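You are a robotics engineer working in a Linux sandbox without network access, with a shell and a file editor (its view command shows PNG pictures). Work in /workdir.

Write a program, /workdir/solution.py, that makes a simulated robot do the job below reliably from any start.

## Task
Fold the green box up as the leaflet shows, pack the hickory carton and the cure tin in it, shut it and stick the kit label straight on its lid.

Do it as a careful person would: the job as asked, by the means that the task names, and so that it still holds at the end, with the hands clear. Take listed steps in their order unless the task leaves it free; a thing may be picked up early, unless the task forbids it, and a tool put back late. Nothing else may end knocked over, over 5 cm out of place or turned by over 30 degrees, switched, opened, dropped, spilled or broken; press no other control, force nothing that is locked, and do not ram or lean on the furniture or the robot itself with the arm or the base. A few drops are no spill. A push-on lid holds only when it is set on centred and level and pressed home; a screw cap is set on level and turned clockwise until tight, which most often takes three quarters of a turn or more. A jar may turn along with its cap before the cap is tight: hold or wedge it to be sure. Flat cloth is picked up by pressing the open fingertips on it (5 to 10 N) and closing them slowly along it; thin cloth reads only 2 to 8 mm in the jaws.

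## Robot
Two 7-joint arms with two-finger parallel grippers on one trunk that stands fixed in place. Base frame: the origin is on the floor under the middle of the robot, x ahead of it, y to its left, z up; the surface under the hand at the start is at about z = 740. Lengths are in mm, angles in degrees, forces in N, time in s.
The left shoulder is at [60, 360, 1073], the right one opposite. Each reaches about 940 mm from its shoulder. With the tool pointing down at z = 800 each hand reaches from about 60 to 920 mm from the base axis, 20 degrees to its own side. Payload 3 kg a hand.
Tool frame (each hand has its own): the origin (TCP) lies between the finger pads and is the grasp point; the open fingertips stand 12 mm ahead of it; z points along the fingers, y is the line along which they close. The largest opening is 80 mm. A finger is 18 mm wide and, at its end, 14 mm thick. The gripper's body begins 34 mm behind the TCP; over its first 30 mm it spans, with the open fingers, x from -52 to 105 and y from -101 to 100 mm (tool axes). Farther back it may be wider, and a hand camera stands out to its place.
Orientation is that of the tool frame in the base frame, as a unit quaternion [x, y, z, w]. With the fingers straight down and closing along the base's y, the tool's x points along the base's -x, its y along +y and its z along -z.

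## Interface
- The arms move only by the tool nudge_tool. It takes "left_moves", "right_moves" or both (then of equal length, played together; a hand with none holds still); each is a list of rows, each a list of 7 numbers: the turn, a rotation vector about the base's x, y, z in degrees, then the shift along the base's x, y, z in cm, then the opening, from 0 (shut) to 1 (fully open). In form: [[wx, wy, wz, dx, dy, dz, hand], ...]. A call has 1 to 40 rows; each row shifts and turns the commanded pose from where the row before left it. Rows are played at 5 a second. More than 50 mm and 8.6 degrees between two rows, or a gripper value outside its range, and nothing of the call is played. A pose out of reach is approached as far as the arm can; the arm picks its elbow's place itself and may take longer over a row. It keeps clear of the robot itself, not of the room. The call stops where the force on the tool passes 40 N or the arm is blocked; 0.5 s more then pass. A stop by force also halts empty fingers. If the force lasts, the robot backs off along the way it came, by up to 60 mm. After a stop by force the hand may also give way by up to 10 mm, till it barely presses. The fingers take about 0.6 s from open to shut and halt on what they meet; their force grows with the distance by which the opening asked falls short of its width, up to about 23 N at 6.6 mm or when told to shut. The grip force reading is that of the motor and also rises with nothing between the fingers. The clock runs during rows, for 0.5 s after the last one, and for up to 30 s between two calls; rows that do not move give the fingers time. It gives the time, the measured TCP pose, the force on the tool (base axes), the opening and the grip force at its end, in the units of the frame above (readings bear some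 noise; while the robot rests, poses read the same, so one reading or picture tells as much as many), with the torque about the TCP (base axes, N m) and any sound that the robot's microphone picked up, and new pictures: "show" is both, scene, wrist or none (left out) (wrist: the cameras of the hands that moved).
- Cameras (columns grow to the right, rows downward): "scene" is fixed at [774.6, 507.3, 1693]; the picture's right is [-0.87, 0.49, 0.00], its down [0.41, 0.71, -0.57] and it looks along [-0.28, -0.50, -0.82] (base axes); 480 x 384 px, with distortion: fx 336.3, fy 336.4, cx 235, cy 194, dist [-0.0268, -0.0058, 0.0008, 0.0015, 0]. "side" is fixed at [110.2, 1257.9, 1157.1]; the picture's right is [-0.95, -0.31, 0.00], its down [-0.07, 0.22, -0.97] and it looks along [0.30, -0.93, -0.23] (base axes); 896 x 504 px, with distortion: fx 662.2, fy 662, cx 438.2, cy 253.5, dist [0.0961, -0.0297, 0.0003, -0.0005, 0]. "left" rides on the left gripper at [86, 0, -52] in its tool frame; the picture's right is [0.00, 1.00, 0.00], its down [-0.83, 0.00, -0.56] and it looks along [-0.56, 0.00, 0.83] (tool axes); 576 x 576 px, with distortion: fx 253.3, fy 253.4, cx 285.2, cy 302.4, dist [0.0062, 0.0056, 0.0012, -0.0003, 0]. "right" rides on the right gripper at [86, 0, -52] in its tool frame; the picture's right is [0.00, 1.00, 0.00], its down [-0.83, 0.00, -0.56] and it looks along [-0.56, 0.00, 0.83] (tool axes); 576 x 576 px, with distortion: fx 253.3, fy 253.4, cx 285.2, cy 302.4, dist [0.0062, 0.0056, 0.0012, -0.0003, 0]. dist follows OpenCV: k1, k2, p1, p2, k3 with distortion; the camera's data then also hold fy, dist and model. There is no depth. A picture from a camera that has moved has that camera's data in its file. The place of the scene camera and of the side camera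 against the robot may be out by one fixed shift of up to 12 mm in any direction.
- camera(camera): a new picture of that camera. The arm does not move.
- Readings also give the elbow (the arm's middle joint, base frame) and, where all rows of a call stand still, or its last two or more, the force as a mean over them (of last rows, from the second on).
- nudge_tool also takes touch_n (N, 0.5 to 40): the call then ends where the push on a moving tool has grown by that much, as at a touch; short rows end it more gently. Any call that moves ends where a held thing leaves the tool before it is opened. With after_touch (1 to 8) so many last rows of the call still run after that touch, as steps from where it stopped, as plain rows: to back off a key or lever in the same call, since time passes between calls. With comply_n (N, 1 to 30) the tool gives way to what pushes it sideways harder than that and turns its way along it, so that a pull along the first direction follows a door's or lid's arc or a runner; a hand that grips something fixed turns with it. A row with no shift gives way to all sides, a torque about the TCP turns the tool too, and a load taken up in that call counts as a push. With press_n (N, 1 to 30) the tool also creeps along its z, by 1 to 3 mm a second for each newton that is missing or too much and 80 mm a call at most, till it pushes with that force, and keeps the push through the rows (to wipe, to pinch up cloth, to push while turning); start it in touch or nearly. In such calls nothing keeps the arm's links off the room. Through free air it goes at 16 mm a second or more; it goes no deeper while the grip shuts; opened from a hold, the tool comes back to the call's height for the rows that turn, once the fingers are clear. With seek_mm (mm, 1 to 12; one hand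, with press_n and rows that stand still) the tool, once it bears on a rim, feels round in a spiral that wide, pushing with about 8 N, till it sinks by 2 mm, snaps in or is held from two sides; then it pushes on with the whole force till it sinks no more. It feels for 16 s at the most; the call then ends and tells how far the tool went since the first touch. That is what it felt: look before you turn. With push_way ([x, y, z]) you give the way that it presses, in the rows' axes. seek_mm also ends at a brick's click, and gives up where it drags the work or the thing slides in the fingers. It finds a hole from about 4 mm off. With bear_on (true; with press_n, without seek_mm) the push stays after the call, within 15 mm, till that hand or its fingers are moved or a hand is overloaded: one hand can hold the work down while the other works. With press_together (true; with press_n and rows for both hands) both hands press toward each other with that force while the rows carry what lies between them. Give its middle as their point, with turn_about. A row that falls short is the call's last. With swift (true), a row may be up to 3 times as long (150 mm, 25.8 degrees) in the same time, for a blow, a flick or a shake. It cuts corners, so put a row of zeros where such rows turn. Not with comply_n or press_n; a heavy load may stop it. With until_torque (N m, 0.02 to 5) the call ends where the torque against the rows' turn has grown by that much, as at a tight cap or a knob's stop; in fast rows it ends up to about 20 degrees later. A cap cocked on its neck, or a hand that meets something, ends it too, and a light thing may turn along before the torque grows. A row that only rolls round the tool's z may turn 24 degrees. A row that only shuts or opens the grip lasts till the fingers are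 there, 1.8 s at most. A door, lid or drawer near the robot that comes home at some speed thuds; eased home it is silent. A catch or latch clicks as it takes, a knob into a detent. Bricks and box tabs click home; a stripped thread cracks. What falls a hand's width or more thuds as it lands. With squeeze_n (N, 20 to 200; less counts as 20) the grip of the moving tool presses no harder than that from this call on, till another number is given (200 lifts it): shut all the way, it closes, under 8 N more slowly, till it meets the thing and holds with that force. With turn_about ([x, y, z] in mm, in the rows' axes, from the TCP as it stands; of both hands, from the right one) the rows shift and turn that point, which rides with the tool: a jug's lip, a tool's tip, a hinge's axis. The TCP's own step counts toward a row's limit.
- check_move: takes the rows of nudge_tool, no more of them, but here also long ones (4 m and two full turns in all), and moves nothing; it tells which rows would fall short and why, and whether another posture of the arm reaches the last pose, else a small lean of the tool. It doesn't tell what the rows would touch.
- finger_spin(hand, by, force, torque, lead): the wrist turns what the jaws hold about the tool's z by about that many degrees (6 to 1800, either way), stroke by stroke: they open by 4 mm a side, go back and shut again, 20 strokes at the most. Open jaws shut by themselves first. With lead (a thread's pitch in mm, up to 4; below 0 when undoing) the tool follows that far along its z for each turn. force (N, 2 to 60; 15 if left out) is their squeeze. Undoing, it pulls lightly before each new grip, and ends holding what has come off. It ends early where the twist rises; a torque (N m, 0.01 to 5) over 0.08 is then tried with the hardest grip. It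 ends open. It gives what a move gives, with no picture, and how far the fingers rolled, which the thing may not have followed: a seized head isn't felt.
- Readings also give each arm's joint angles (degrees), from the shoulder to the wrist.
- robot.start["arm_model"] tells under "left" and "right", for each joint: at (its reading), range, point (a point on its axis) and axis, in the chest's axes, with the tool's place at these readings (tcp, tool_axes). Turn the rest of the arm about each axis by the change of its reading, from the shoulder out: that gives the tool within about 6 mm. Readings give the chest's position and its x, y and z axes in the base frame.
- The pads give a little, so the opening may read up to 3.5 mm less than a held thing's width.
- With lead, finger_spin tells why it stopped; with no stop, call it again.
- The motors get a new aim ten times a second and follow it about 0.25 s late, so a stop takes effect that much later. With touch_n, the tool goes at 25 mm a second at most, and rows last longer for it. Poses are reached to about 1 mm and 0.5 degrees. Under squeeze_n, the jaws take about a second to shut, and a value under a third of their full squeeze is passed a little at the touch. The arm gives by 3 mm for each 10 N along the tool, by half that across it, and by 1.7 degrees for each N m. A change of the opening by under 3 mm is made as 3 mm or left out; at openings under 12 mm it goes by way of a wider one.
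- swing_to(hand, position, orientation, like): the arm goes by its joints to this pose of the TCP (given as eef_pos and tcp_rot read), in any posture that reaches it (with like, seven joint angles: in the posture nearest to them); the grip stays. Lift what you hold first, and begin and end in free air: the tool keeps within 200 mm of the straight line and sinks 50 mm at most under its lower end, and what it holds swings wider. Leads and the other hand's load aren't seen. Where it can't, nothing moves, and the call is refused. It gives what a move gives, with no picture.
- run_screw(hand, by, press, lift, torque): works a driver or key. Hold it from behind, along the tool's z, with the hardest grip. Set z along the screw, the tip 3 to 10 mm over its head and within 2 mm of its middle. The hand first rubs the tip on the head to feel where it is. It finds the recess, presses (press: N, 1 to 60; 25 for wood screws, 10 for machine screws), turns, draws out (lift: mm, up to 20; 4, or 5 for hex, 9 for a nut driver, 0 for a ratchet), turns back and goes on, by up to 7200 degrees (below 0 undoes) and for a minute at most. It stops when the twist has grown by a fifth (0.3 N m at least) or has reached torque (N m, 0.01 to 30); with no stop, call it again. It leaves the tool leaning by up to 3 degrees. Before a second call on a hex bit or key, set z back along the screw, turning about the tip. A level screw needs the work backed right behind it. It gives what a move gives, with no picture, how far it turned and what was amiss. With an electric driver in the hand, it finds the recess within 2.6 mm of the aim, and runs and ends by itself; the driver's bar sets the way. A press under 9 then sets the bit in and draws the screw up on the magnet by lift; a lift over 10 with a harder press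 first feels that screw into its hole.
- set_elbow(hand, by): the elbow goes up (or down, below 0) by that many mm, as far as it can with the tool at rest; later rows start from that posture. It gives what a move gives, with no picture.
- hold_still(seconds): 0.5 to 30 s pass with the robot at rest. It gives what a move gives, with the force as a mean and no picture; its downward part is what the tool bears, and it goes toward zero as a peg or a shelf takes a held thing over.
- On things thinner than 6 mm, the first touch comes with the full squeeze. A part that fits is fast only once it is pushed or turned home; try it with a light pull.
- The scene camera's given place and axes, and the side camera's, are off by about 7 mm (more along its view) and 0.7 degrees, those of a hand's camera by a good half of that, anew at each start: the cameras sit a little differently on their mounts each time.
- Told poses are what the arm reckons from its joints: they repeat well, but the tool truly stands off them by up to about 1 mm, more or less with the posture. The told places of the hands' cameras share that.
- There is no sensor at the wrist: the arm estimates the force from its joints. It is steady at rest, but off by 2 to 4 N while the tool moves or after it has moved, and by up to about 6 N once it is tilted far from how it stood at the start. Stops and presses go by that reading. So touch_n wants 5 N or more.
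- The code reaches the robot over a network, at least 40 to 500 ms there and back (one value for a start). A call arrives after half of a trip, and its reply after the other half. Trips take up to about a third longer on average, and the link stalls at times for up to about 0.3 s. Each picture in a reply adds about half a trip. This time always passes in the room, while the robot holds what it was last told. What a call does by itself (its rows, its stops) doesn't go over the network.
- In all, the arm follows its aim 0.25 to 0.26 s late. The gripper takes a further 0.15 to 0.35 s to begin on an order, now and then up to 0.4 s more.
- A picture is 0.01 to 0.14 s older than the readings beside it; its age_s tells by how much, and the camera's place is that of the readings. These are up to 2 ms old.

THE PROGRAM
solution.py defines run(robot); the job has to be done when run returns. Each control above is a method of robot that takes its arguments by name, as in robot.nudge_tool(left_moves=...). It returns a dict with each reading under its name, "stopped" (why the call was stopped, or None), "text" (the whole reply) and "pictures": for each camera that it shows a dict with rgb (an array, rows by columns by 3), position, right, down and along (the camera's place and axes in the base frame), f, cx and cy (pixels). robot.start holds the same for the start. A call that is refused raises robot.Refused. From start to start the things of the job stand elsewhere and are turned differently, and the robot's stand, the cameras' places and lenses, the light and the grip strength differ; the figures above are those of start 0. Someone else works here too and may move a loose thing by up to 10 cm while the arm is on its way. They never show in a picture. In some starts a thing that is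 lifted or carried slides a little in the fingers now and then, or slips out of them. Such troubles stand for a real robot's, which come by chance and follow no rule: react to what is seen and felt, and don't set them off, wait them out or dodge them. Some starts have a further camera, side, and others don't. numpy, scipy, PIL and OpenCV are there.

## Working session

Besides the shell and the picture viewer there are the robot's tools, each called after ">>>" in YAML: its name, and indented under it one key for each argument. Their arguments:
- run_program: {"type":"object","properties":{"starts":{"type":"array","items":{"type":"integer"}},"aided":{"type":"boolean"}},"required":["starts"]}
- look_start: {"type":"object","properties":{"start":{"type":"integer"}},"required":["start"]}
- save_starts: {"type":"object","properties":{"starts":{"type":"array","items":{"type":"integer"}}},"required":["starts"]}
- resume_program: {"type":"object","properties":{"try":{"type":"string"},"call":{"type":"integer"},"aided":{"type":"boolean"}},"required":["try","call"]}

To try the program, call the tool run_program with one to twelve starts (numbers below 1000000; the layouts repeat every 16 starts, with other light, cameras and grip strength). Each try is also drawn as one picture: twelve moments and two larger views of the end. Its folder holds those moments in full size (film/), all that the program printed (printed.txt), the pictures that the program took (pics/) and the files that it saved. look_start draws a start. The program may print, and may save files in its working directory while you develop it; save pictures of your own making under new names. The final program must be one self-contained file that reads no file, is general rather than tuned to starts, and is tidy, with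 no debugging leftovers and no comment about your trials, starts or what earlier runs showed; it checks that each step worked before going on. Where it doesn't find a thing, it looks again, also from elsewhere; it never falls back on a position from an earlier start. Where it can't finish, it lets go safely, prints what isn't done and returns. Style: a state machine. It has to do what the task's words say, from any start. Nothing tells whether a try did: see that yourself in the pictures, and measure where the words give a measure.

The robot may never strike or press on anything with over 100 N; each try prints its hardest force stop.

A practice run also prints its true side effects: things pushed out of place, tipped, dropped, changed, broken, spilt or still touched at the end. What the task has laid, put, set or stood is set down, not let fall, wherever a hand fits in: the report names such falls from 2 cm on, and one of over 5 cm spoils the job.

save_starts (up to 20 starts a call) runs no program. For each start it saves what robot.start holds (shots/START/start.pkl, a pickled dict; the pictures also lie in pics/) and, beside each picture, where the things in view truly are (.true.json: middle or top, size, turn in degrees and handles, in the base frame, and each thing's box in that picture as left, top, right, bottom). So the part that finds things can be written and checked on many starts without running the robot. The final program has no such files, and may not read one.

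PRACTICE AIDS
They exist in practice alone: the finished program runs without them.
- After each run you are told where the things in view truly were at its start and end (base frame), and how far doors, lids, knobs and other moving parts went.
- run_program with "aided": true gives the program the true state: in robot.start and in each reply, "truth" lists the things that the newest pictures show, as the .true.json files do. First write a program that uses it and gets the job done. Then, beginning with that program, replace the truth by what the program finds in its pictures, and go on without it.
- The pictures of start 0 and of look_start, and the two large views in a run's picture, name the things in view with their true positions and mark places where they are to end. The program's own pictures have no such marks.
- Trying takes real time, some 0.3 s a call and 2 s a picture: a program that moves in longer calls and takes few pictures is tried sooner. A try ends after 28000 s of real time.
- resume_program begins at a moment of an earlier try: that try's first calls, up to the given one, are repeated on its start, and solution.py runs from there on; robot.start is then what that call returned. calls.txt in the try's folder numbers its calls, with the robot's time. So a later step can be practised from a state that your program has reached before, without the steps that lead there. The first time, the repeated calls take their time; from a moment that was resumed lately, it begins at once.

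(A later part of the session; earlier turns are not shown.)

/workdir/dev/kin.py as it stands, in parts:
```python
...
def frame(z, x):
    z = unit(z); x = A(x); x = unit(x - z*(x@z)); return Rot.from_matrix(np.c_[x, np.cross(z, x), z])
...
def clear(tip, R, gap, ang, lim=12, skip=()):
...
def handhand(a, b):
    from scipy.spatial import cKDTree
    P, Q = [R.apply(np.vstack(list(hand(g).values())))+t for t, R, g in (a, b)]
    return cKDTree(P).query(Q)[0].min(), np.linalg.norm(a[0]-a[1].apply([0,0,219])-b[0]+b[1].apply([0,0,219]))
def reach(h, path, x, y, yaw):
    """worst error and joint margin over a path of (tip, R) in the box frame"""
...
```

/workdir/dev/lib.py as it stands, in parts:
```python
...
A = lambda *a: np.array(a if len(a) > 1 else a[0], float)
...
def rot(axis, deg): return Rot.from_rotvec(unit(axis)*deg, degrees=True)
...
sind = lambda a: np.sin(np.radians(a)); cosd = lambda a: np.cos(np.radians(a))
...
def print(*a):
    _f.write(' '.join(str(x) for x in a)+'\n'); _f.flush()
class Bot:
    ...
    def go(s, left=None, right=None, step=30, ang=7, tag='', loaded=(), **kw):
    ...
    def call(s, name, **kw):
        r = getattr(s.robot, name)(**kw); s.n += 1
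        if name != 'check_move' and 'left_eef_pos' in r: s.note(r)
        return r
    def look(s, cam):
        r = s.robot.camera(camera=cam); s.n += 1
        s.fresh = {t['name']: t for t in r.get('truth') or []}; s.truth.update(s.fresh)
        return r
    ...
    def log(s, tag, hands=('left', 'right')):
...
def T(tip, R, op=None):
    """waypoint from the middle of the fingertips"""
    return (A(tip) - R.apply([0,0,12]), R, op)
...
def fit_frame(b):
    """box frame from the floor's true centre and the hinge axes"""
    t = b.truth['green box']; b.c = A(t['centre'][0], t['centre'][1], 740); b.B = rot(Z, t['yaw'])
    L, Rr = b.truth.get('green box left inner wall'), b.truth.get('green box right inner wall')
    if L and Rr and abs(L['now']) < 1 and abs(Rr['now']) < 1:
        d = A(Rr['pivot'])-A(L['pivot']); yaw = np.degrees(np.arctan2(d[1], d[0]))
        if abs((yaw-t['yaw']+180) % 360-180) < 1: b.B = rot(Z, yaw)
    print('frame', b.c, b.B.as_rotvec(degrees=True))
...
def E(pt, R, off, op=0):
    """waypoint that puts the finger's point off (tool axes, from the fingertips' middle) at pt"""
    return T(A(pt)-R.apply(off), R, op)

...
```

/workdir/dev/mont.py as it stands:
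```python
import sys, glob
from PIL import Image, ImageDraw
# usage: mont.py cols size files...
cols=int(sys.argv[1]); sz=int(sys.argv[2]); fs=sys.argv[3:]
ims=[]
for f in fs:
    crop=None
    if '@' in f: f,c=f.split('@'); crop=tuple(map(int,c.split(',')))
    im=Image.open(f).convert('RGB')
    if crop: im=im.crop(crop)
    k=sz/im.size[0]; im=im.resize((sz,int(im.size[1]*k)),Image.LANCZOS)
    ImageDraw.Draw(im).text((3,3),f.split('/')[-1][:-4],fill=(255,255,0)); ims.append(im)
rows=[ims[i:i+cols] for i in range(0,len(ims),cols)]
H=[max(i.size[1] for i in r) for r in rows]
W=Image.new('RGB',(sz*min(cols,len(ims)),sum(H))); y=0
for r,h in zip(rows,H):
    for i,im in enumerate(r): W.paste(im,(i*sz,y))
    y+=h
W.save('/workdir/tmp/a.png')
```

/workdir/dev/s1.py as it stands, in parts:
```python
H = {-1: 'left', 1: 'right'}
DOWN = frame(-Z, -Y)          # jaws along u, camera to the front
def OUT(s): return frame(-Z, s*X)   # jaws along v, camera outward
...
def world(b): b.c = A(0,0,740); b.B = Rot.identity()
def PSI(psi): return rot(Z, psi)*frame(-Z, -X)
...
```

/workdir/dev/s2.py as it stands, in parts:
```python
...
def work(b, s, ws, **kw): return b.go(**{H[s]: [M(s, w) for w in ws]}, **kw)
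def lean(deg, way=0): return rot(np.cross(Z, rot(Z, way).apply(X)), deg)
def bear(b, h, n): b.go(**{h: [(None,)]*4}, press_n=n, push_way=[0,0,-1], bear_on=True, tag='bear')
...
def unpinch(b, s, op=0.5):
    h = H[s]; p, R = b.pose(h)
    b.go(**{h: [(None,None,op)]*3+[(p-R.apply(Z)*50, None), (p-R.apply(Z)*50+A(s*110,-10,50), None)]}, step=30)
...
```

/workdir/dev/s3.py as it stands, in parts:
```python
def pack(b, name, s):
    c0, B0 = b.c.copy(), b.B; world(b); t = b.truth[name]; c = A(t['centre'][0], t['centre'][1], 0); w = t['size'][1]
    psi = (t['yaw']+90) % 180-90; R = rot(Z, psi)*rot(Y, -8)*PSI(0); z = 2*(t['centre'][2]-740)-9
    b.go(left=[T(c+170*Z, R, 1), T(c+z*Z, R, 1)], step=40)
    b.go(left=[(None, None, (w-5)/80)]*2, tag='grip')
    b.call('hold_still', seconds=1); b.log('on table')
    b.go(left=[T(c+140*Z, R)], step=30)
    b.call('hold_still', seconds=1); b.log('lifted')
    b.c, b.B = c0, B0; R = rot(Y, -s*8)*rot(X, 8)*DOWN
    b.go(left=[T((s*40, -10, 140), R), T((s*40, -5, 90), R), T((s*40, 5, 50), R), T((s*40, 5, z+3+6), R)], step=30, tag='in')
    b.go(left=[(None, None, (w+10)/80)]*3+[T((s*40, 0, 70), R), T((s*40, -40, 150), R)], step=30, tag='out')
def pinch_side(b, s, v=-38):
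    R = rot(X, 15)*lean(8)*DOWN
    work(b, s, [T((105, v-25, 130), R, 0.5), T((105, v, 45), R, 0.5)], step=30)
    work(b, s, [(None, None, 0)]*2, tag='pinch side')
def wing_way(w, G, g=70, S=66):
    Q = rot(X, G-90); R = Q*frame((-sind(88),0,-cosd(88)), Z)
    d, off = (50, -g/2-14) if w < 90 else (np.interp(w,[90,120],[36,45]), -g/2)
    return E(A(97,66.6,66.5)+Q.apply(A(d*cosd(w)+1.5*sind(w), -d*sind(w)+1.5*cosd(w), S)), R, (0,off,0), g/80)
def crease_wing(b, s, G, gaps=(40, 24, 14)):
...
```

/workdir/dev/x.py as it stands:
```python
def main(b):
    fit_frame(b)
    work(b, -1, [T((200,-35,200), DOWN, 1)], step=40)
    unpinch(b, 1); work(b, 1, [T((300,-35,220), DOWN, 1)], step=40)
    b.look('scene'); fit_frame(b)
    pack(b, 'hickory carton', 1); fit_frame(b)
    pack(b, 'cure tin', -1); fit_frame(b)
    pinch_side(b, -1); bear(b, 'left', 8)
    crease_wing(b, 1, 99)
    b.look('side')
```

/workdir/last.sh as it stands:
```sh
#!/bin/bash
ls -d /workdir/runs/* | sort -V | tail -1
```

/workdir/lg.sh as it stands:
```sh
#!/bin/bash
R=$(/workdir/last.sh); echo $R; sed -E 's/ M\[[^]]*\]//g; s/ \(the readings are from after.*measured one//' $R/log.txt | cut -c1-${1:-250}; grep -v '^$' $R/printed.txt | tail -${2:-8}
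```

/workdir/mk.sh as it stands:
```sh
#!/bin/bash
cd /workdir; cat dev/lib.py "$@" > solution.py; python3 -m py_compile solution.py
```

```bash
cd /workdir; ./lg.sh
```

```text
/workdir/runs/050_start13
frame [501.0 91.0 740.0] [-0.0 -0.0 -84.0]
frame [501.0 91.0 740.0] [-0.0 -0.0 -84.0]
#6 grip t=406 | l[620.8 515.0 10.0] F[0.1 -1.0 1.8] g51.0 ## RBe=90 RO=90 RT=90 RI=90 box[501 91 1] y-84 t0
#7 on table t=408 | l[620.8 515.0 10.0] F[0.3 -0.8 1.6] g51.0 | r[497.3 -210.1 219.6] F[0.2 1.7 0.2] g80.0 ## RBe=90 RO=90 RT=90 RI=90 box[501 91 1] y-84 t0
#9 lifted t=411 | l[619.6 515.5 140.2] F[-0.1 -1.7 0.3] g51.0 | r[497.3 -210.1 219.6] F[0.5 2.0 0.6] g80.0 ## RBe=90 RO=90 RT=90 RI=90 box[501 91 1] y-84 t0
#10 in t=417 | l[41.2 5.1 20.6] F[1.9 -0.7 2.3] g51.0 ## B=90 lid=11 LFe=90 LBe=90 LO=90 LT=90 RT=89 LI=89 box[209 -44 1] y-96 t0
#11 out t=420 | l[39.0 -39.6 149.2] F[1.0 0.1 0.4] g62.0 ## lid=11 LFe=90 LBe=90 LO=90 LT=90 RT=89 LI=89 RI=90 box[209 -44 1] y-96 t0
frame [479.0 -121.0 740.0] [-0.0 -0.0 -96.0]
#13 grip t=426 | l[479.9 515.1 11.1] F[0.5 -1.2 1.3] g49.0 ## F=90 B=90 lid=11 RBe=90 RO=90 LT=90 RT=89 RI=90 box[479 -121 1] y-96 t0
#14 on table t=428 | l[479.9 515.1 11.1] F[0.6 -1.2 1.3] g49.0 | r[497.2 -210.1 219.6] F[-1.4 1.9 0.6] g80.0 ## F=90 B=90 lid=11 RBe=90 RO=90 LT=90 RT=89 RI=90 box[479 -121 1] y-96 t0
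#16 lifted t=432 | l[480.0 515.4 140.5] F[0.5 -0.3 0.7] g49.0 | r[497.2 -210.1 219.6] F[0.1 1.4 -0.5] g80.0 ## F=90 B=90 lid=11 RBe=90 RO=90 LT=90 RT=89 RI=90 box[479 -121 1] y-96 t0
#17 in t=437 | l[-70.4 -12.1 140.5] F[0.1 -0.4 0.4] g49.0 STOP: short || left hand out of reach, approached as far as the arm can: row 20 (row 20: the arm would meet the other arm; short by 30.0 mm and 4.0 degrees) ## F=90 B=90 lid=11 LFe=90 LBe=90 L
abort stopped
```

```bash
cd /workdir; python3 - <<'EOF'
s=open('dev/s3.py').read()
s=s.replace("""    b.call('hold_still', seconds=1); b.log('on table')
    b.go(left=[T(c+140*Z, R)], step=30)
    b.call('hold_still', seconds=1); b.log('lifted')
""","""    b.go(left=[T(c+100*Z, R)], step=30)
""")
s=s.replace("[T((s*40, -10, 140), R), T((s*40, -5, 90), R), T((s*40, 5, 50), R), T((s*40, 5, z+3+6), R)]","[T((-300, -25, 105), R), T((s*40, -25, 105), R), T((s*40, 0, 85), R), T((s*40, 5, 50), R), T((s*40, 5, z+3+6), R)]")
s=s.replace("T((s*40, -40, 150), R)], step=30","T((s*40, -30, 110), R), T((-300, -30, 130), R)], step=30")
open('dev/s3.py','w').write(s)
EOF
./mk.sh dev/s1.py dev/s2.py dev/s3.py dev/x.py
```

```text
(no output)
```

>>> resume_program:
  try: "049_start13"
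  call: 164
  aided: true

```text
start 13: the program ran to its end; ended at 466 s after 26 calls; force stops 0; side effects: ck box left side is still touched; ck box left inner is still touched; picture: runs/051_start13/film.png
truly, at the start (base frame, mm): green box middle [557.0, 101.0, 741.0], turned -84.0 degrees; hickory carton middle [721.0, 413.0, 750.0], turned -80.0 degrees; green box inside top [561.0, 101.0, 743.0], turned -84.0 degrees; cure tin middle [501.0, 439.0, 750.0], turned 119.0 degrees; kit label middle [673.0, -256.0, 815.0], turned -63.0 degrees; green box right wall top middle [577.0, -75.0, 741.0], turned to 0.0 degrees (shut 90.0, open 0.0); green box right inner wall middle [581.0, -110.0, 741.0], turned to 0.0 degrees (shut 90.0, open 0.0); green box right outer wall middle [573.0, -40.0, 741.0], turned to 0.0 degrees (shut 90.0, open 0.0); green box right front ear middle [475.0, -44.0, 741.0], turned to -0.0 degrees (shut 90.0, open 0.0); green box right back ear middle [669.0, -23.0, 741.0], turned to 0.0 degrees (shut 90.0, open 0.0); label feeder middle [697.0, -245.0, 777.0], turned -63.0 degrees; green box front wall middle [459.0, 90.0, 741.0], turned to 0.0 degrees (shut 90.0, open 0.0); green box back wall middle [656.0, 111.0, 741.0], turned to -0.0 degrees (shut 90.0, open 0.0); green box left inner wall middle [534.0, 311.0, 741.0], turned to 0.0 degrees (shut 90.0, open 0.0); green box right lid wing middle [767.0, 2.0, 741.0], turned to 0.0 degrees (shut 90.0, open 0.0); green box left wall top middle [538.0, 276.0, 741.0], turned to 0.0 degrees (shut 90.0, open 0.0)
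truly, at the end (base frame, mm): green box middle [499.0, 84.0, 756.0], turned -86.0 degrees; hickory carton middle [508.0, 49.0, 773.0], turned 5.0 degrees; green box inside top [502.0, 84.0, 757.0], turned -86.0 degrees; cure tin middle [504.0, 585.0, 750.0], turned 75.0 degrees; kit label middle [673.0, -256.0, 815.0], turned -63.0 degrees; green box left front ear middle [454.0, 189.0, 773.0], turned to 89.6 degrees (shut 90.0, open 0.0); green box left wall top middle [491.0, 196.0, 806.0], turned to 91.4 degrees (shut 90.0, open 0.0); green box left inner wall middle [491.0, 189.0, 775.0], turned to 89.0 degrees (shut 90.0, open 0.0); green box left outer wall middle [491.0, 195.0, 774.0], turned to 89.6 degrees (shut 90.0, open 0.0); green box right lid wing middle [555.0, -15.0, 901.0], turned to 13.6 degrees (shut 90.0, open 0.0); green box left back ear middle [527.0, 194.0, 772.0], turned to 89.6 degrees (shut 90.0, open 0.0); green box right wall top middle [505.0, -12.0, 835.0], turned to 89.4 degrees (shut 90.0, open 0.0); green box right outer wall middle [506.0, -19.0, 803.0], turned to 89.6 degrees (shut 90.0, open 0.0); green box right inner wall middle [505.0, -12.0, 802.0], turned to 90.0 degrees (shut 90.0, open 0.0); green box front wall middle [432.0, 83.0, 788.0], turned to 89.8 degrees (shut 90.0, open 0.0); green box left lid wing middle [544.0, 225.0, 869.0], turned to -1.4 degrees (shut 90.0, open 0.0)
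truly, parts that move: green box right wall top turns from 90 (shut) to 0 (open) degrees: 0 at the start, 0 to 89.5 on the way, 89.4 at the end; green box right inner wall turns from 90 (shut) to 0 (open) degrees: 0 at the start, 0 to 90 on the way, 90 at the end; green box right outer wall turns from 90 (shut) to 0 (open) degrees: 0 at the start, 0 to 89.6 on the way, 89.6 at the end; green box right front ear turns from 90 (shut) to 0 (open) degrees: -0 at the start, -0 to -0 on the way, -0 at the end; green box right back ear turns from 90 (shut) to 0 (open) degrees: 0 at the start, 0 to 0 on the way, 0 at the end; green box front wall turns from 90 (shut) to 0 (open) degrees: 0 at the start, 0 to 89.8 on the way, 89.8 at the end; green box back wall turns from 90 (shut) to 0 (open) degrees: -0 at the start, -0 to 89.3 on the way, 89.3 at the end; green box left inner wall turns from 90 (shut) to 0 (open) degrees: 0 at the start, 0 to 89 on the way, 89 at the end
```

```bash
cd /workdir; ./lg.sh
```

```text
/workdir/runs/051_start13
frame [501.0 91.0 740.0] [-0.0 -0.0 -84.0]
frame [500.0 91.0 740.0] [-0.0 -0.0 -84.0]
#6 grip t=406 | l[620.8 514.9 11.1] F[0.7 -0.9 1.7] g50.8 ## RO=90 RT=90 RI=90 box[500 91 1] y-84 t0
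#8 in t=415 | l[39.9 5.1 19.7] F[1.5 -0.5 1.0] g50.8 ## F=90 B=89 lid=9 LBe=90 LO=90 RO=90 LT=90 RT=90 LI=89 RI=90 box[0 0 1] y-84 t0
#9 out t=420 | l[-301.0 -30.4 130.3] F[2.4 -1.1 1.0] g62.0 ## LFe=90 LBe=90 LO=90 RO=90 LT=90 RT=90 LI=89 RI=90 box[0 0 1] y-84 t0
frame [500.0 91.0 740.0] [-0.0 -0.0 -84.0]
#11 grip t=426 | l[480.1 514.5 10.2] F[0.4 -1.1 1.5] g48.8 ## LBe=90 LO=90 RO=90 LT=90 RT=90 RI=90 box[500 91 1] y-84 t0
#13 in t=435 | l[-40.7 5.0 20.3] F[1.7 -0.9 0.4] g48.8 ## F=90 B=89 lid=9 LFe=90 LBe=90 LO=90 RO=90 LT=90 LI=89 RI=90 box[0 0 1] y-84 t0
#14 out t=439 | l[-299.5 -30.4 129.7] F[2.9 0.9 0.7] g64.0 ## LFe=90 LBe=90 LO=90 RO=90 LT=90 RT=90 LI=89 RI=90 box[0 0 1] y-84 t0
frame [500.0 91.0 740.0] [-0.0 -0.0 -84.0]
#16 pinch side t=444 | l[-105.2 -37.7 44.9] F[1.4 1.2 0.7] g9.6 ## F=90 B=89 lid=9 LFe=90 LBe=90 LO=90 LT=91 RT=90 LI=89 RI=90 box[6 -3 14] y-86 t7
#17 bear t=446 | l[-105.0 -37.6 44.9] F[1.3 -0.2 7.2] g9.6 ## F=90 B=89 lid=9 LFe=90 LBe=90 LO=90 LT=91 RT=90 LI=89 RI=90 box[6 -3 14] y-86 t6
#18 behind wing t=450 | r[146.3 117.4 142.2] F[-1.7 -4.5 1.9] g70.0 ## F=90 B=89 LFe=90 LBe=90 LO=90 RO=90 LT=91 RT=90 LI=89 box[5 -2 13] y-86 t6
#19 wing 45 t=453 | r[134.1 70.2 135.3] F[-2.3 -3.9 2.3] g70.0 ## F=90 LFe=90 LBe=90 LO=90 RO=90 LT=91 RT=90 LI=89 RI=90 box[5 -2 13] y-86 t6
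#20 wing 89 t=455 | r[99.8 54.7 132.2] F[-1.6 -5.0 1.7] g70.0 ## F=90 lid=9 LFe=90 LBe=90 LO=90 RO=90 LT=91 RT=90 LI=89 RI=90 box[5 -2 13] y-86 t6
#21 wing 135 t=457 | r[71.0 59.6 132.5] F[4.3 -3.3 3.4] g70.0 ## F=90 lid=11 LFe=90 LBe=90 LO=90 RO=90 LT=91 RT=90 LI=89 RI=90 Rw=9 box[2 8 22] y-81 t11
#22 gap 40 t=458 | r[72.8 43.5 131.6] F[10.2 2.5 7.3] g41.4 ## F=90 lid=16 LFe=90 LBe=90 LO=90 RO=90 LT=91 RT=90 LI=89 RI=90 Rw=11 box[2 3 23] y-83 t12
#23 gap 24 t=460 | r[72.7 51.1 132.5] F[10.6 0.8 8.4] g26.4 ## F=90 lid=17 LFe=90 LBe=90 LO=90 RO=90 LT=91 RT=89 LI=89 RI=90 box[2 3 23] y-83 t12
#24 gap 14 t=461 | r[72.7 55.6 133.1] F[9.2 1.3 5.2] g16.4 ## F=90 lid=16 LFe=90 LBe=90 LO=90 RO=90 LT=91 RT=89 LI=89 RI=90 Rw=-7 box[2 2 23] y-83 t11
#25 wing off t=465 | r[168.4 24.8 126.2] F[-2.2 -4.8 2.4] g69.8 ## F=90 LFe=90 LBe=90 LO=90 RO=90 LT=91 RT=89 LI=89 RI=90 Rw=14 box[8 -3 16] y-86 t8
```

```bash
cd /workdir; python3 - <<'EOF'
s=open('dev/s3.py').read()
s=s.replace("R = rot(X, 15)*lean(8)*DOWN","R = rot(X, 15)*DOWN")
s=s.replace("""    c0, B0 = b.c.copy(), b.B; world(b); t = b.truth[name]; c = A(t['centre'][0], t['centre'][1], 0); w = t['size'][1]
    psi = (t['yaw']+90) % 180-90; R = rot(Z, psi)*rot(Y, -8)*PSI(0); z = 2*(t['centre'][2]-740)-9
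    b.go(left=[T(c+170*Z, R, 1), T(c+z*Z, R, 1)], step=40)
""","""    c0, B0 = b.c.copy(), b.B; world(b)
    for high in (170, 60, 0):
        t = b.truth[name]; c = A(t['centre'][0], t['centre'][1], 0); w = t['size'][1]; print(name, c)
        psi = (t['yaw']+90) % 180-90; R = rot(Z, psi)*rot(Y, -8)*PSI(0); z = 2*(t['centre'][2]-740)-9
        b.go(left=[T(c+max(z, high)*Z, R, 1)], step=40)
""")
s=s.replace("g=70, S=66","g=70, S=72").replace("(50, -g/2-14)","(46, -g/2-14)").replace("[36,45]","[32,44]").replace("2.5,66","2.5,72").replace("8,66","8,72")
open('dev/s3.py','w').write(s)
EOF
cat > dev/x.py <<'EOF'
def main(b):
    b.look('scene'); fit_frame(b)
    pack(b, 'cure tin', -1); fit_frame(b)
    pinch_side(b, -1); bear(b, 'left', 8)
    crease_wing(b, 1, 99)
    b.look('side')
EOF
./mk.sh dev/s1.py dev/s2.py dev/s3.py dev/x.py
```

```text
(no output)
```

>>> resume_program:
  try: "051_start13"
  call: 173
  aided: true

```text
start 13: the program ran to its end; ended at 469 s after 20 calls; force stops 0; side effects: ck box left side is still touched; ck box left inner is still touched; picture: runs/052_start13/film.png
truly, at the start (base frame, mm): green box middle [557.0, 101.0, 741.0], turned -84.0 degrees; hickory carton middle [721.0, 413.0, 750.0], turned -80.0 degrees; green box inside top [561.0, 101.0, 743.0], turned -84.0 degrees; cure tin middle [501.0, 439.0, 750.0], turned 119.0 degrees; kit label middle [673.0, -256.0, 815.0], turned -63.0 degrees; green box right wall top middle [577.0, -75.0, 741.0], turned to 0.0 degrees (shut 90.0, open 0.0); green box right inner wall middle [581.0, -110.0, 741.0], turned to 0.0 degrees (shut 90.0, open 0.0); green box right outer wall middle [573.0, -40.0, 741.0], turned to 0.0 degrees (shut 90.0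, open 0.0); green box right front ear middle [475.0, -44.0, 741.0], turned to -0.0 degrees (shut 90.0, open 0.0); green box right back ear middle [669.0, -23.0, 741.0], turned to 0.0 degrees (shut 90.0, open 0.0); label feeder middle [697.0, -245.0, 777.0], turned -63.0 degrees; green box front wall middle [459.0, 90.0, 741.0], turned to 0.0 degrees (shut 90.0, open 0.0); green box back wall middle [656.0, 111.0, 741.0], turned to -0.0 degrees (shut 90.0, open 0.0); green box left inner wall middle [534.0, 311.0, 741.0], turned to 0.0 degrees (shut 90.0, open 0.0); green box right lid wing middle [767.0, 2.0, 741.0], turned to 0.0 degrees (shut 90.0, open 0.0); green box left wall top middle [538.0, 276.0, 741.0], turned to 0.0 degrees (shut 90.0, open 0.0)
truly, at the end (base frame, mm): green box middle [502.0, 91.0, 741.0], turned -83.0 degrees; hickory carton middle [511.0, 51.0, 753.0], turned 7.0 degrees; green box inside top [506.0, 91.0, 743.0], turned -83.0 degrees; cure tin middle [513.0, 582.0, 750.0], turned 91.0 degrees; kit label middle [673.0, -256.0, 815.0], turned -63.0 degrees; green box left front ear middle [453.0, 191.0, 773.0], turned to 89.6 degrees (shut 90.0, open 0.0); green box left wall top middle [490.0, 195.0, 806.0], turned to 90.7 degrees (shut 90.0, open 0.0); green box left inner wall middle [490.0, 192.0, 774.0], turned to 89.7 degrees (shut 90.0, open 0.0); green box left outer wall middle [489.0, 199.0, 774.0], turned to 89.6 degrees (shut 90.0, open 0.0); green box left back ear middle [525.0, 199.0, 772.0], turned to 89.6 degrees (shut 90.0, open 0.0); green box right lid wing middle [540.0, -3.0, 866.0], turned to 89.7 degrees (shut 90.0, open 0.0); green box right wall top middle [514.0, -14.0, 807.0], turned to 89.4 degrees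 (shut 90.0, open 0.0); green box front wall middle [435.0, 83.0, 774.0], turned to 89.8 degrees (shut 90.0, open 0.0); green box left lid wing middle [539.0, 217.0, 871.0], turned to -1.4 degrees (shut 90.0, open 0.0); green box right outer wall middle [514.0, -17.0, 774.0], turned to 89.6 degrees (shut 90.0, open 0.0); green box right inner wall middle [513.0, -10.0, 775.0], turned to 89.9 degrees (shut 90.0, open 0.0)
truly, parts that move: green box right wall top turns from 90 (shut) to 0 (open) degrees: 0 at the start, 0 to 89.5 on the way, 89.4 at the end; green box right inner wall turns from 90 (shut) to 0 (open) degrees: 0 at the start, 0 to 89.9 on the way, 89.9 at the end; green box right outer wall turns from 90 (shut) to 0 (open) degrees: 0 at the start, 0 to 89.6 on the way, 89.6 at the end; green box right front ear turns from 90 (shut) to 0 (open) degrees: -0 at the start, -0 to -0 on the way, -0 at the end; green box right back ear turns from 90 (shut) to 0 (open) degrees: 0 at the start, 0 to 0 on the way, 0 at the end; green box front wall turns from 90 (shut) to 0 (open) degrees: 0 at the start, 0 to 89.8 on the way, 89.8 at the end; green box back wall turns from 90 (shut) to 0 (open) degrees: -0 at the start, -0 to 91.2 on the way, 91 at the end; green box left inner wall turns from 90 (shut) to 0 (open) degrees: 0 at the start, 0 to 89.7 on the way, 89.7 at the end
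```

```bash
cd /workdir; ./lg.sh
```

```text
/workdir/runs/052_start13
frame [500.0 91.0 740.0] [-0.0 -0.0 -84.0]
cure tin [480.0 516.0 0.0]
cure tin [480.0 516.0 0.0]
cure tin [486.0 527.0 0.0]
#5 grip t=429 | l[485.6 526.8 12.5] F[0.2 -1.3 0.6] g48.8 ## lid=9 LBe=90 LO=90 RO=90 RT=90 box[500 91 1] y-84 t0
#7 in t=437 | l[-41.5 6.2 22.0] F[0.5 1.4 1.2] g48.8 ## F=90 B=89 lid=9 LFe=90 LBe=90 LO=90 RO=90 LT=90 RT=90 LI=89 box[0 0 1] y-84 t0
#8 out t=442 | l[-299.9 -30.5 129.7] F[4.1 -0.8 1.0] g64.0 ## lid=9 LFe=90 LBe=90 LO=90 RO=90 LT=90 RT=90 LI=89 box[0 0 1] y-84 t0
frame [500.0 91.0 740.0] [-0.0 -0.0 -84.0]
#10 pinch side t=447 | l[-104.7 -38.0 45.0] F[1.8 -0.8 0.6] g9.6 ## F=90 B=89 lid=9 LFe=90 LBe=90 LO=90 RO=90 LT=91 RT=90 LI=90 box[1 1 2] y-84 t0
#11 bear t=448 | l[-104.4 -38.0 44.9] F[0.1 -2.6 8.9] g9.6 ## F=90 B=89 lid=9 LFe=90 LBe=90 LO=90 RO=90 LT=91 RT=90 LI=90 box[0 1 1] y-84 t0
#12 behind wing t=453 | r[141.7 116.5 147.5] F[-3.4 -4.3 2.2] g70.0 ## F=90 B=89 lid=9 LFe=90 LBe=90 LO=90 RO=90 LT=91 RT=90 LI=90 box[0 2 2] y-83 t0
#13 wing 45 t=455 | r[132.2 72.8 141.0] F[0.6 -2.8 1.3] g69.6 ## F=90 B=91 lid=21 LFe=90 LBe=90 LO=90 RO=90 LT=91 RT=90 LI=90 Rw=26 box[0 1 3] y-84 t1
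#14 wing 89 t=457 | r[99.9 59.0 138.3] F[-0.8 -3.8 1.0] g69.8 ## F=90 lid=14 LFe=90 LBe=90 LO=90 RO=90 LT=91 RT=90 LI=90 Rw=85 box[0 1 3] y-84 t1
#15 wing 135 t=459 | r[67.3 58.2 138.3] F[-2.6 -4.5 1.6] g70.0 ## F=90 lid=9 LFe=90 LBe=90 LO=90 RO=90 LT=91 RT=90 LI=90 Rw=131 box[-1 2 2] y-83 t0
#16 gap 40 t=461 | r[65.0 38.2 135.4] F[-2.1 -3.0 2.9] g38.2 ## F=90 lid=11 LFe=90 LBe=90 LO=90 RO=90 LT=91 RT=89 LI=90 Rw=133 box[-1 2 1] y-83 t0
#17 gap 24 t=463 | r[64.4 46.0 136.4] F[-3.2 -5.2 2.1] g24.4 ## F=90 lid=10 LFe=90 LBe=90 LO=90 RO=90 LT=91 RT=89 LI=90 Rw=147 box[-1 2 1] y-83 t0
#18 gap 14 t=464 | r[64.7 51.4 137.7] F[-3.1 -3.7 1.3] g13.6 ## F=90 lid=10 LFe=90 LBe=90 LO=90 RO=90 LT=91 RT=89 LI=90 Rw=162 box[0 2 2] y-84 t0
#19 wing off t=468 | r[176.1 27.6 133.0] F[-2.9 -3.0 1.8] g70.0 ## F=90 B=91 lid=11 LFe=90 LBe=90 LO=90 RO=90 LT=91 RT=89 LI=90 Rw=90 box[0 1 2] y-84 t0
```

```bash
cd /workdir; cat > tmp/k4.py <<'EOF'
import sys; sys.path.insert(0,'/workdir/dev')
from kin import *
DOWN = frame(-Z, -Y); OUT = lambda s: frame(-Z, s*X)
def M(s, w):
    if s > 0: return w
    return (w[0]*A(-1,1,1), Rot.from_matrix(np.diag([-1,1,1])@w[1].as_matrix()@np.diag([1,-1,1])))
def tuck(G, tau, L, u=45, d=40, cam=1):
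    p = A(u,66.6,66.5)+rot(X,G).apply(129.4*Y)+rot(X,G+tau).apply(d*Y)
    return p, rot(X,G+tau-90)*rot(Y,L)*OUT(cam)
path = ((100,0),(85,25),(70,55),(55,90),(45,120))
for cam in (1,-1):
  for L in (0, 20, 35, 45):
    for G,tau in path[::2]:
        t, R = tuck(G,tau,L,cam=cam)
        ang = dict(F=90,B=90,RO=90,RT=90,RI=90,LO=90,LT=90,LI=90,RFe=90,LFe=90,RBe=90,LBe=90,lid=G-90,tuck=tau)
        c = clear(t, R, 3, ang, 12, ('tuck',)); hh = handhand((t,R,3),(A(-105,-38,45),rot(X,15)*DOWN,10))
        print(cam, L, G, tau, t, c, A(hh))
    for x,y,yaw in ((500,95,-85),(500,0,-90),(560,100,-90),(500,200,-90)):
        print('   ',x,y,yaw,[reach(h, [M(s, tuck(G,tau,L,cam=cam)) for G,tau in path], x,y,yaw) for h,s in (('left',-1),('right',1))])
EOF
python3 tmp/k4.py
```

```text
1 0 100 0 [ 45.   37.2 233.3] [] [ 71.8 261.4]
1 0 70 55 [ 45.   87.9 220.9] [] [ 46.9 215.4]
1 0 45 120 [ 45.  119.5 168.4] [] [ 18.7 153.3]
    500 95 -85 ['err0 m26(j5) wz306', 'err0 m38(j5) wz300']
    500 0 -90 ['err0 m32(j5) wz303', 'err0 m32(j5) wz304']
    560 100 -90 ['err0 m16(j5) wz306', 'err0 m44(j5) wz297']
    500 200 -90 ['err0 m3(j5) wz309', 'err0 m57(j5) wz291']
1 20 100 0 [ 45.   37.2 233.3] [] [ 89.1 303.4]
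1 20 70 55 [ 45.   87.9 220.9] [] [ 59.7 269.1]
1 20 45 120 [ 45.  119.5 168.4] ['body-lid 11'] [ 55.  228.1]
    500 95 -85 ['err105 m0(j5) wz210', 'err199 m0(j6) wz148']
    500 0 -90 ['err320 m0(j6) wz151', 'err320 m0(j6) wz151']
    560 100 -90 ['err100 m0(j5) wz250', 'err113 m0(j6) wz151']
    500 200 -90 ['err73 m0(j5) wz271', 'err0 m1(j6) wz155']
1 35 100 0 [ 45.   37.2 233.3] ['body-tuck 9'] [103.2 331.1]
1 35 70 55 [ 45.   87.9 220.9] ['body-tuck 9'] [ 70.  307.7]
1 35 45 120 [ 45.  119.5 168.4] ['body-B 11', 'body-lid 0', 'body-tuck 9', 'body-RT 11', 'body-RI 11', 'body-Rw 0', 'cam-Rw 11'] [ 76.  281.7]
    500 95 -85 ['err66 m0(j5) wz270', 'err90 m0(j5) wz261']
    500 0 -90 ['err88 m0(j5) wz266', 'err88 m0(j5) wz267']
    560 100 -90 ['err17 m0(j5) wz266', 'err91 m0(j5) wz255']
    500 200 -90 ['err38 m0(j7) wz276', 'err68 m0(j2) wz211']
1 45 100 0 [ 45.   37.2 233.3] ['body-tuck 7'] [103.2 347.4]
1 45 70 55 [ 45.   87.9 220.9] ['body-tuck 7'] [ 76.8 331.7]
1 45 45 120 [ 45.  119.5 168.4] ['body-B 11', 'body-lid -1', 'body-tuck 7', 'body-RO 11', 'body-RT 11', 'body-RI 11', 'body-Rw -1', 'cam-Rw 4'] [ 86.  315.3]
    500 95 -85 ['err28 m0(j5) wz264', 'err26 m0(j5) wz265']
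    500 0 -90 ['err23 m0(j5) wz265', 'err23 m0(j5) wz265']
    560 100 -90 ['err0 m0(j7) wz263', 'err31 m0(j5) wz264']
    500 200 -90 ['err105 m0(j7) wz284', 'err94 m0(j5) wz260']
-1 0 100 0 [ 45.   37.2 233.3] [] [ 70.2 261.4]
-1 0 70 55 [ 45.   87.9 220.9] [] [ 46.1 215.4]
-1 0 45 120 [ 45.  119.5 168.4] [] [ 18.6 153.3]
    500 95 -85 ['err553 m0(j5) wz248', 'err0 m1(j6) wz141']
    500 0 -90 ['err47 m0(j6) wz149', 'err46 m0(j6) wz149']
    560 100 -90 ['err197 m0(j6) wz148', 'err0 m7(j2) wz143']
    500 200 -90 ['err355 m0(j2) wz192', 'err91 m0(j2) wz218']
-1 20 100 0 [ 45.   37.2 233.3] [] [ 83.2 303.4]
-1 20 70 55 [ 45.   87.9 220.9] [] [ 59.1 269.1]
-1 20 45 120 [ 45.  119.5 168.4] ['body-lid 11'] [ 48.9 228.1]
    500 95 -85 ['err143 m0(j5) wz269', 'err262 m0(j6) wz142']
    500 0 -90 ['err359 m0(j6) wz154', 'err359 m0(j6) wz154']
    560 100 -90 ['err87 m0(j5) wz305', 'err183 m0(j6) wz138']
    500 200 -90 ['err8 m0(j5) wz306', 'err60 m0(j6) wz137']
-1 35 100 0 [ 45.   37.2 233.3] ['body-tuck 9'] [ 98.3 331.1]
-1 35 70 55 [ 45.   87.9 220.9] ['body-tuck 9'] [ 69.5 307.7]
-1 35 45 120 [ 45.  119.5 168.4] ['body-B 10', 'body-lid -0', 'body-tuck 9', 'body-RO 11', 'body-RT 10', 'body-RI 10', 'body-RBe 12', 'body-Rw -0'] [ 41.3 281.7]
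    500 95 -85 ['err0 m1(j5) wz300', 'err57 m0(j5) wz300']
    500 0 -90 ['err35 m0(j5) wz300', 'err35 m0(j5) wz300']
    560 100 -90 ['err0 m12(j5) wz299', 'err74 m0(j5) wz299']
    500 200 -90 ['err0 m23(j5) wz298', 'err97 m0(j5) wz231']
-1 45 100 0 [ 45.   37.2 233.3] ['body-tuck 7'] [103.2 347.4]
-1 45 70 55 [ 45.   87.9 220.9] ['body-tuck 7'] [ 76.3 331.7]
-1 45 45 120 [ 45.  119.5 168.4] ['body-B 10', 'body-lid -1', 'body-tuck 7', 'body-RO 10', 'body-RT 10', 'body-RI 10', 'body-RBe 11', 'body-Rw -1'] [ 47.9 315.3]
    500 95 -85 ['err0 m16(j5) wz293', 'err0 m8(j5) wz293']
    500 0 -90 ['err0 m11(j5) wz293', 'err0 m11(j5) wz293']
    560 100 -90 ['err0 m27(j5) wz291', 'err0 m5(j5) wz293']
    500 200 -90 ['err0 m33(j4) wz290', 'err62 m0(j5) wz294']
```

```bash
cd /workdir; cat >> dev/s3.py <<'EOF'
def lid_angle(b): return b.truth['green box back wall']['now']+b.truth['green box lid']['now']
def crease_tuck(b, s, G0, u=45, d=36):
    h = H[s]
    def W(G, tau, op):
        return T(A(u,66.6,66.5)+rot(X,G).apply(129.4*Y)+rot(X,G+tau).apply(d*Y), rot(X,G+tau-90)*OUT(1), op)
    a = W(G0, 0, 0.8)
    work(b, s, [(a[0]-a[1].apply(Z)*50+A(150,0,0),)+a[1:], (a[0]-a[1].apply(Z)*50,)+a[1:], a], step=35, tag='at tuck')
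    work(b, s, [(None,None,0)]*2, tag='pinch tuck')
    way = lambda t: W(G0+(22-G0)*t, 115*t, 0)
    for t0 in (0, .25, .5, .75):
        work(b, s, [way(t0+k*.05) for k in range(1, 6)], step=20, loaded=[h], tag='tuck %.2f' % (t0+.25))
    work(b, s, [W(22+(55-22)*t, 115+(62-115)*t, 0) for t in np.linspace(0,1,7)[1:]], step=20, loaded=[h], tag='ease')
    a = W(55, 62, 0.6)
    work(b, s, [a, a, a, (a[0]-a[1].apply(Z)*50,)+a[1:], (a[0]-a[1].apply(Z)*50+A(150,0,20),)+a[1:]], step=25, tag='tuck off')
EOF
cat > dev/x.py <<'EOF'
def main(b):
    b.look('scene'); fit_frame(b)
    crease_tuck(b, 1, 98)
    b.look('side'); b.log('side')
    crease_wing(b, 1, lid_angle(b), (40,24,13))
    b.look('side'); b.log('side')
EOF
./mk.sh dev/s1.py dev/s2.py dev/s3.py dev/x.py
```

```text
(no output)
```

>>> resume_program:
  try: "052_start13"
  call: 184
  aided: true

```text
start 13: the program ran to its end; ended at 474 s after 11 calls; force stops 0; side effects: ck box left side is still touched; ck box left inner is still touched; ck label is still touched; picture: runs/053_start13/film.png
truly, at the start (base frame, mm): green box middle [557.0, 101.0, 741.0], turned -84.0 degrees; hickory carton middle [721.0, 413.0, 750.0], turned -80.0 degrees; green box inside top [561.0, 101.0, 743.0], turned -84.0 degrees; cure tin middle [501.0, 439.0, 750.0], turned 119.0 degrees; kit label middle [673.0, -256.0, 815.0], turned -63.0 degrees; green box right wall top middle [577.0, -75.0, 741.0], turned to 0.0 degrees (shut 90.0, open 0.0); green box right inner wall middle [581.0, -110.0, 741.0], turned to 0.0 degrees (shut 90.0, open 0.0); green box right outer wall middle [573.0, -40.0, 741.0], turned to 0.0 degrees (shut 90.0, open 0.0); green box right front ear middle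 [475.0, -44.0, 741.0], turned to -0.0 degrees (shut 90.0, open 0.0); green box right back ear middle [669.0, -23.0, 741.0], turned to 0.0 degrees (shut 90.0, open 0.0); label feeder middle [697.0, -245.0, 777.0], turned -63.0 degrees; green box front wall middle [459.0, 90.0, 741.0], turned to 0.0 degrees (shut 90.0, open 0.0); green box back wall middle [656.0, 111.0, 741.0], turned to -0.0 degrees (shut 90.0, open 0.0); green box left inner wall middle [534.0, 311.0, 741.0], turned to 0.0 degrees (shut 90.0, open 0.0); green box right lid wing middle [767.0, 2.0, 741.0], turned to 0.0 degrees (shut 90.0, open 0.0); green box left wall top middle [538.0, 276.0, 741.0], turned to 0.0 degrees (shut 90.0, open 0.0)
truly, at the end (base frame, mm): green box middle [502.0, 91.0, 742.0], turned -83.0 degrees; hickory carton middle [513.0, 51.0, 754.0], turned 7.0 degrees; green box inside top [506.0, 92.0, 743.0], turned -83.0 degrees; cure tin middle [513.0, 582.0, 750.0], turned 91.0 degrees; kit label middle [674.0, -256.0, 815.0], turned -63.0 degrees; green box left wall top middle [490.0, 196.0, 807.0], turned to 90.8 degrees (shut 90.0, open 0.0); green box left inner wall middle [491.0, 192.0, 774.0], turned to 89.6 degrees (shut 90.0, open 0.0); green box left outer wall middle [490.0, 199.0, 774.0], turned to 89.6 degrees (shut 90.0, open 0.0); green box left back ear middle [527.0, 200.0, 773.0], turned to 89.6 degrees (shut 90.0, open 0.0); green box front wall middle [436.0, 83.0, 774.0], turned to 89.8 degrees (shut 90.0, open 0.0); green box right lid wing middle [619.0, -18.0, 862.0], turned to 0.2 degrees (shut 90.0, open 0.0); green box back wall middle [569.0, 99.0, 774.0], turned to 89.7 degrees (shut 90.0, open 0.0); green box left lid wing middle [591.0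, 224.0, 862.0], turned to -1.4 degrees (shut 90.0, open 0.0); green box lid middle [604.0, 103.0, 861.0], turned to -32.5 degrees (shut 90.0, open 0.0); label feeder middle [697.0, -244.0, 777.0], turned -63.0 degrees; green box right inner wall middle [514.0, -10.0, 775.0], turned to 89.9 degrees (shut 90.0, open 0.0)
truly, parts that move: green box right wall top turns from 90 (shut) to 0 (open) degrees: 0 at the start, 0 to 89.5 on the way, 89.4 at the end; green box right inner wall turns from 90 (shut) to 0 (open) degrees: 0 at the start, 0 to 89.9 on the way, 89.9 at the end; green box right outer wall turns from 90 (shut) to 0 (open) degrees: 0 at the start, 0 to 89.6 on the way, 89.6 at the end; green box right front ear turns from 90 (shut) to 0 (open) degrees: -0 at the start, -0 to -0 on the way, -0 at the end; green box right back ear turns from 90 (shut) to 0 (open) degrees: 0 at the start, 0 to 0 on the way, 0 at the end; green box front wall turns from 90 (shut) to 0 (open) degrees: 0 at the start, 0 to 89.8 on the way, 89.8 at the end; green box back wall turns from 90 (shut) to 0 (open) degrees: -0 at the start, -0 to 89.7 on the way, 89.7 at the end; green box left inner wall turns from 90 (shut) to 0 (open) degrees: 0 at the start, 0 to 89.7 on the way, 89.6 at the end
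```

```bash
cd /workdir; ./lg.sh
```

```text
/workdir/runs/053_start13
frame [502.0 91.0 740.0] [-0.0 -0.0 -84.0]
#2 at tuck t=454 | r[44.9 43.6 230.4] F[-0.5 1.6 1.0] g64.0 ## F=90 B=89 lid=9 LO=90 LT=91 RT=90 LI=90 RI=90 box[0 0 2] y-83 t0
#3 pinch tuck t=456 | r[45.3 44.2 230.9] F[-0.3 0.6 0.5] g2.8 ## F=90 B=89 lid=9 LO=90 LT=91 RT=90 LI=90 RI=90 box[0 0 2] y-84 t0
#4 tuck 0.25 t=458 | r[44.9 79.6 230.0] F[-0.2 -2.1 6.6] g3.2 ## F=90 B=86 lid=-3 tuck=22 LO=90 LT=91 RT=90 LI=90 RI=90 box[0 0 1] y-83 t0
#5 tuck 0.50 t=460 | r[44.5 115.1 214.1] F[-0.8 0.6 9.8] g2.8 ## F=90 B=86 lid=-22 tuck=54 LO=90 LT=91 RT=90 LI=90 RI=90 box[0 0 1] y-83 t0
#6 tuck 0.75 t=462 | r[44.2 143.3 183.2] F[-3.3 3.3 7.7] g2.8 ## F=90 B=87 lid=-44 tuck=84 LO=90 LT=91 RT=89 LI=90 RI=90 box[0 0 1] y-83 t0
#7 tuck 1.00 t=464 | r[45.2 161.2 141.6] F[-2.8 2.3 5.9] g2.8 ## F=90 B=88 lid=-65 tuck=114 LO=90 LT=91 RT=89 LI=90 RI=90 box[1 -1 1] y-84 t0
#8 ease t=466 | r[45.6 124.6 205.1] F[-0.8 2.5 1.7] g2.8 ## F=90 B=90 lid=-35 tuck=62 LO=90 LT=91 RT=89 LI=90 RI=90 box[1 0 1] y-84 t0
#9 tuck off t=469 | r[195.3 101.8 268.8] F[-1.1 2.2 1.8] g48.2 ## F=90 B=90 lid=-32 tuck=58 LO=90 LT=91 RT=89 LI=90 RI=90 box[0 0 2] y-83 t0
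#10 side t=469 | l[-104.5 -39.5 44.5] F[1.2 1.2 8.4] g9.6 | r[195.3 101.8 268.8] F[-1.1 2.2 1.8] g48.2 ## F=90 B=90 lid=-32 tuck=58 LBe=90 LO=90 LT=91 LI=90 RI=90 box[0 0 1] y-83 t0
#11 behind wing t=474 | r[208.8 146.6 192.3] F[-3.0 -2.4 1.8] g70.2 STOP: stopped in row 14 (right hand): the arm was blocked (forearm on something outside); the commanded pose is now the measured one || right hand out of reach, approached as far as 
abort stopped
```

```bash
cd /workdir; python3 dev/mont.py 2 640 runs/053_start13/film/11_*.png runs/052_start13/film/08_*.png runs/053_start13/pics/*side.png runs/052_start13/pics/*side.png; tail -3 runs/053_start13/log.txt | cut -c1-900
```

```text
#10 side t=469 | l[-104.5 -39.5 44.5] F[1.2 1.2 8.4] g9.6 | r[195.3 101.8 268.8] F[-1.1 2.2 1.8] g48.2 ## F=90 B=90 lid=-32 tuck=58 LBe=90 LO=90 LT=91 LI=90 RI=90 box[0 0 1] y-83 t0
#11 behind wing t=474 | r[208.8 146.6 192.3] F[-3.0 -2.4 1.8] g70.2 STOP: stopped in row 14 (right hand): the arm was blocked (forearm on something outside); the commanded pose is now the measured one || right hand out of reach, approached as far as the arm can: row 14 (row 14: joint 5, 6 at its end (1 is at the shoulder); short by 8.0 mm and 8.0 degrees) / the right forearm leant on something, up to 24 N ## F=90 B=90 lid=-32 LBe=90 LO=90 LT=91 LI=90 RI=90 box[0 0 2] y-83 t0
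abort stopped
```

View /workdir/tmp/a.png

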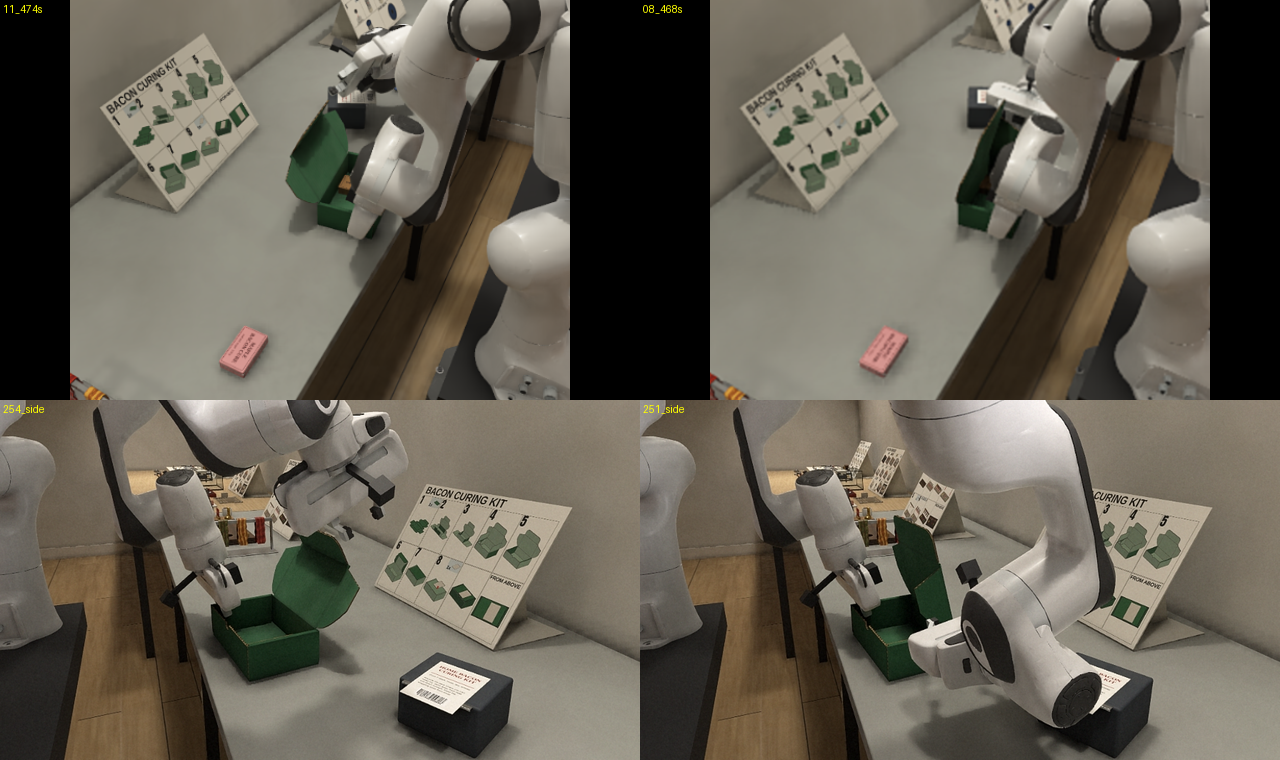

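```bash
cd /workdir; python3 - <<'EOF'
s=open('dev/s3.py').read()
a=s.index('def wing_way'); e=s.index('def lid_angle')
s=s[:a]+'''def wing_way(w, G, g=70, S=76):
    Q = rot(X, G-90); R = Q*frame((-sind(74),0,-cosd(74)), Z)
    d, off = (46, -g/2-14) if w < 90 else (np.interp(w,[90,120],[32,44]), -g/2)
    return E(A(97,66.6,66.5)+Q.apply(A(d*cosd(w)+1.5*sind(w), -d*sind(w)+1.5*cosd(w), S)), R, (0,off,0), g/80)
def crease_wing(b, s, G, gaps=(40, 24, 14), carry=None):
    h = H[s]; w = wing_way(-14, G)
    work(b, s, [T((260,40,280), OUT(1)), T((240,70,240), frame((-1,0,-1), Z)), (w[0]+A(70,0,50),)+w[1:], (w[0]+A(40,0,0),)+w[1:], w], step=35, ang=8.5, tag='behind wing')
    print(b.r[h+'_joint angles'])
    for ws in (range(0,46,15), (60,75,89), (100,114,128)):
        work(b, s, [wing_way(a, G) for a in ws], step=12, loaded=[h], tag='wing %d' % ws[-1])
    def p(u, g, n, G):
        Q = rot(X, G-90)
        return E(A(97,66.6,66.5)+Q.apply(A(u,n,76)), wing_way(0, G)[1], (0,g/2,0), g/80)
    for g in gaps:
        work(b, s, [p(-27,g,2.5,G), (None,), (None,)], step=12, loaded=[h], tag='gap %d' % g)
    if carry:
        work(b, s, [p(-27,g,2.5,k) for k in np.linspace(G, carry[0], 6)], step=15, loaded=[h], tag='carry')
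        work(b, s, [p(-27,g,2.5,k) for k in np.linspace(*carry, 3)], step=15, loaded=[h], tag='carry'); G = carry[1]
    work(b, s, [p(-27,70,8,G), (None,), p(20,70,8,G), p(80,70,8,G)], step=12, tag='wing off')
    work(b, s, [T((240,70,240), frame((-1,0,-1), Z)), T((260,40,280), OUT(1))], step=35, ang=8.5)
'''+s[e:]
open('dev/s3.py','w').write(s)
EOF
cat > dev/x.py <<'EOF'
def main(b):
    b.look('scene'); fit_frame(b)
    crease_wing(b, 1, 57, (40,22,11))
    b.look('side'); b.log('side')
    unpinch(b, -1); work(b, -1, [T((260,0,280), DOWN)], step=40)
    work(b, 1, [T((260,-40,200), DOWN)], step=40)
    pinch_side(b, 1); bear(b, 'right', 8); fit_frame(b)
    crease_wing(b, -1, 60, (40,22,11), (112, 92))
    b.look('side'); b.log('side')
EOF
./mk.sh dev/s1.py dev/s2.py dev/s3.py dev/x.py
```

```text
(no output)
```

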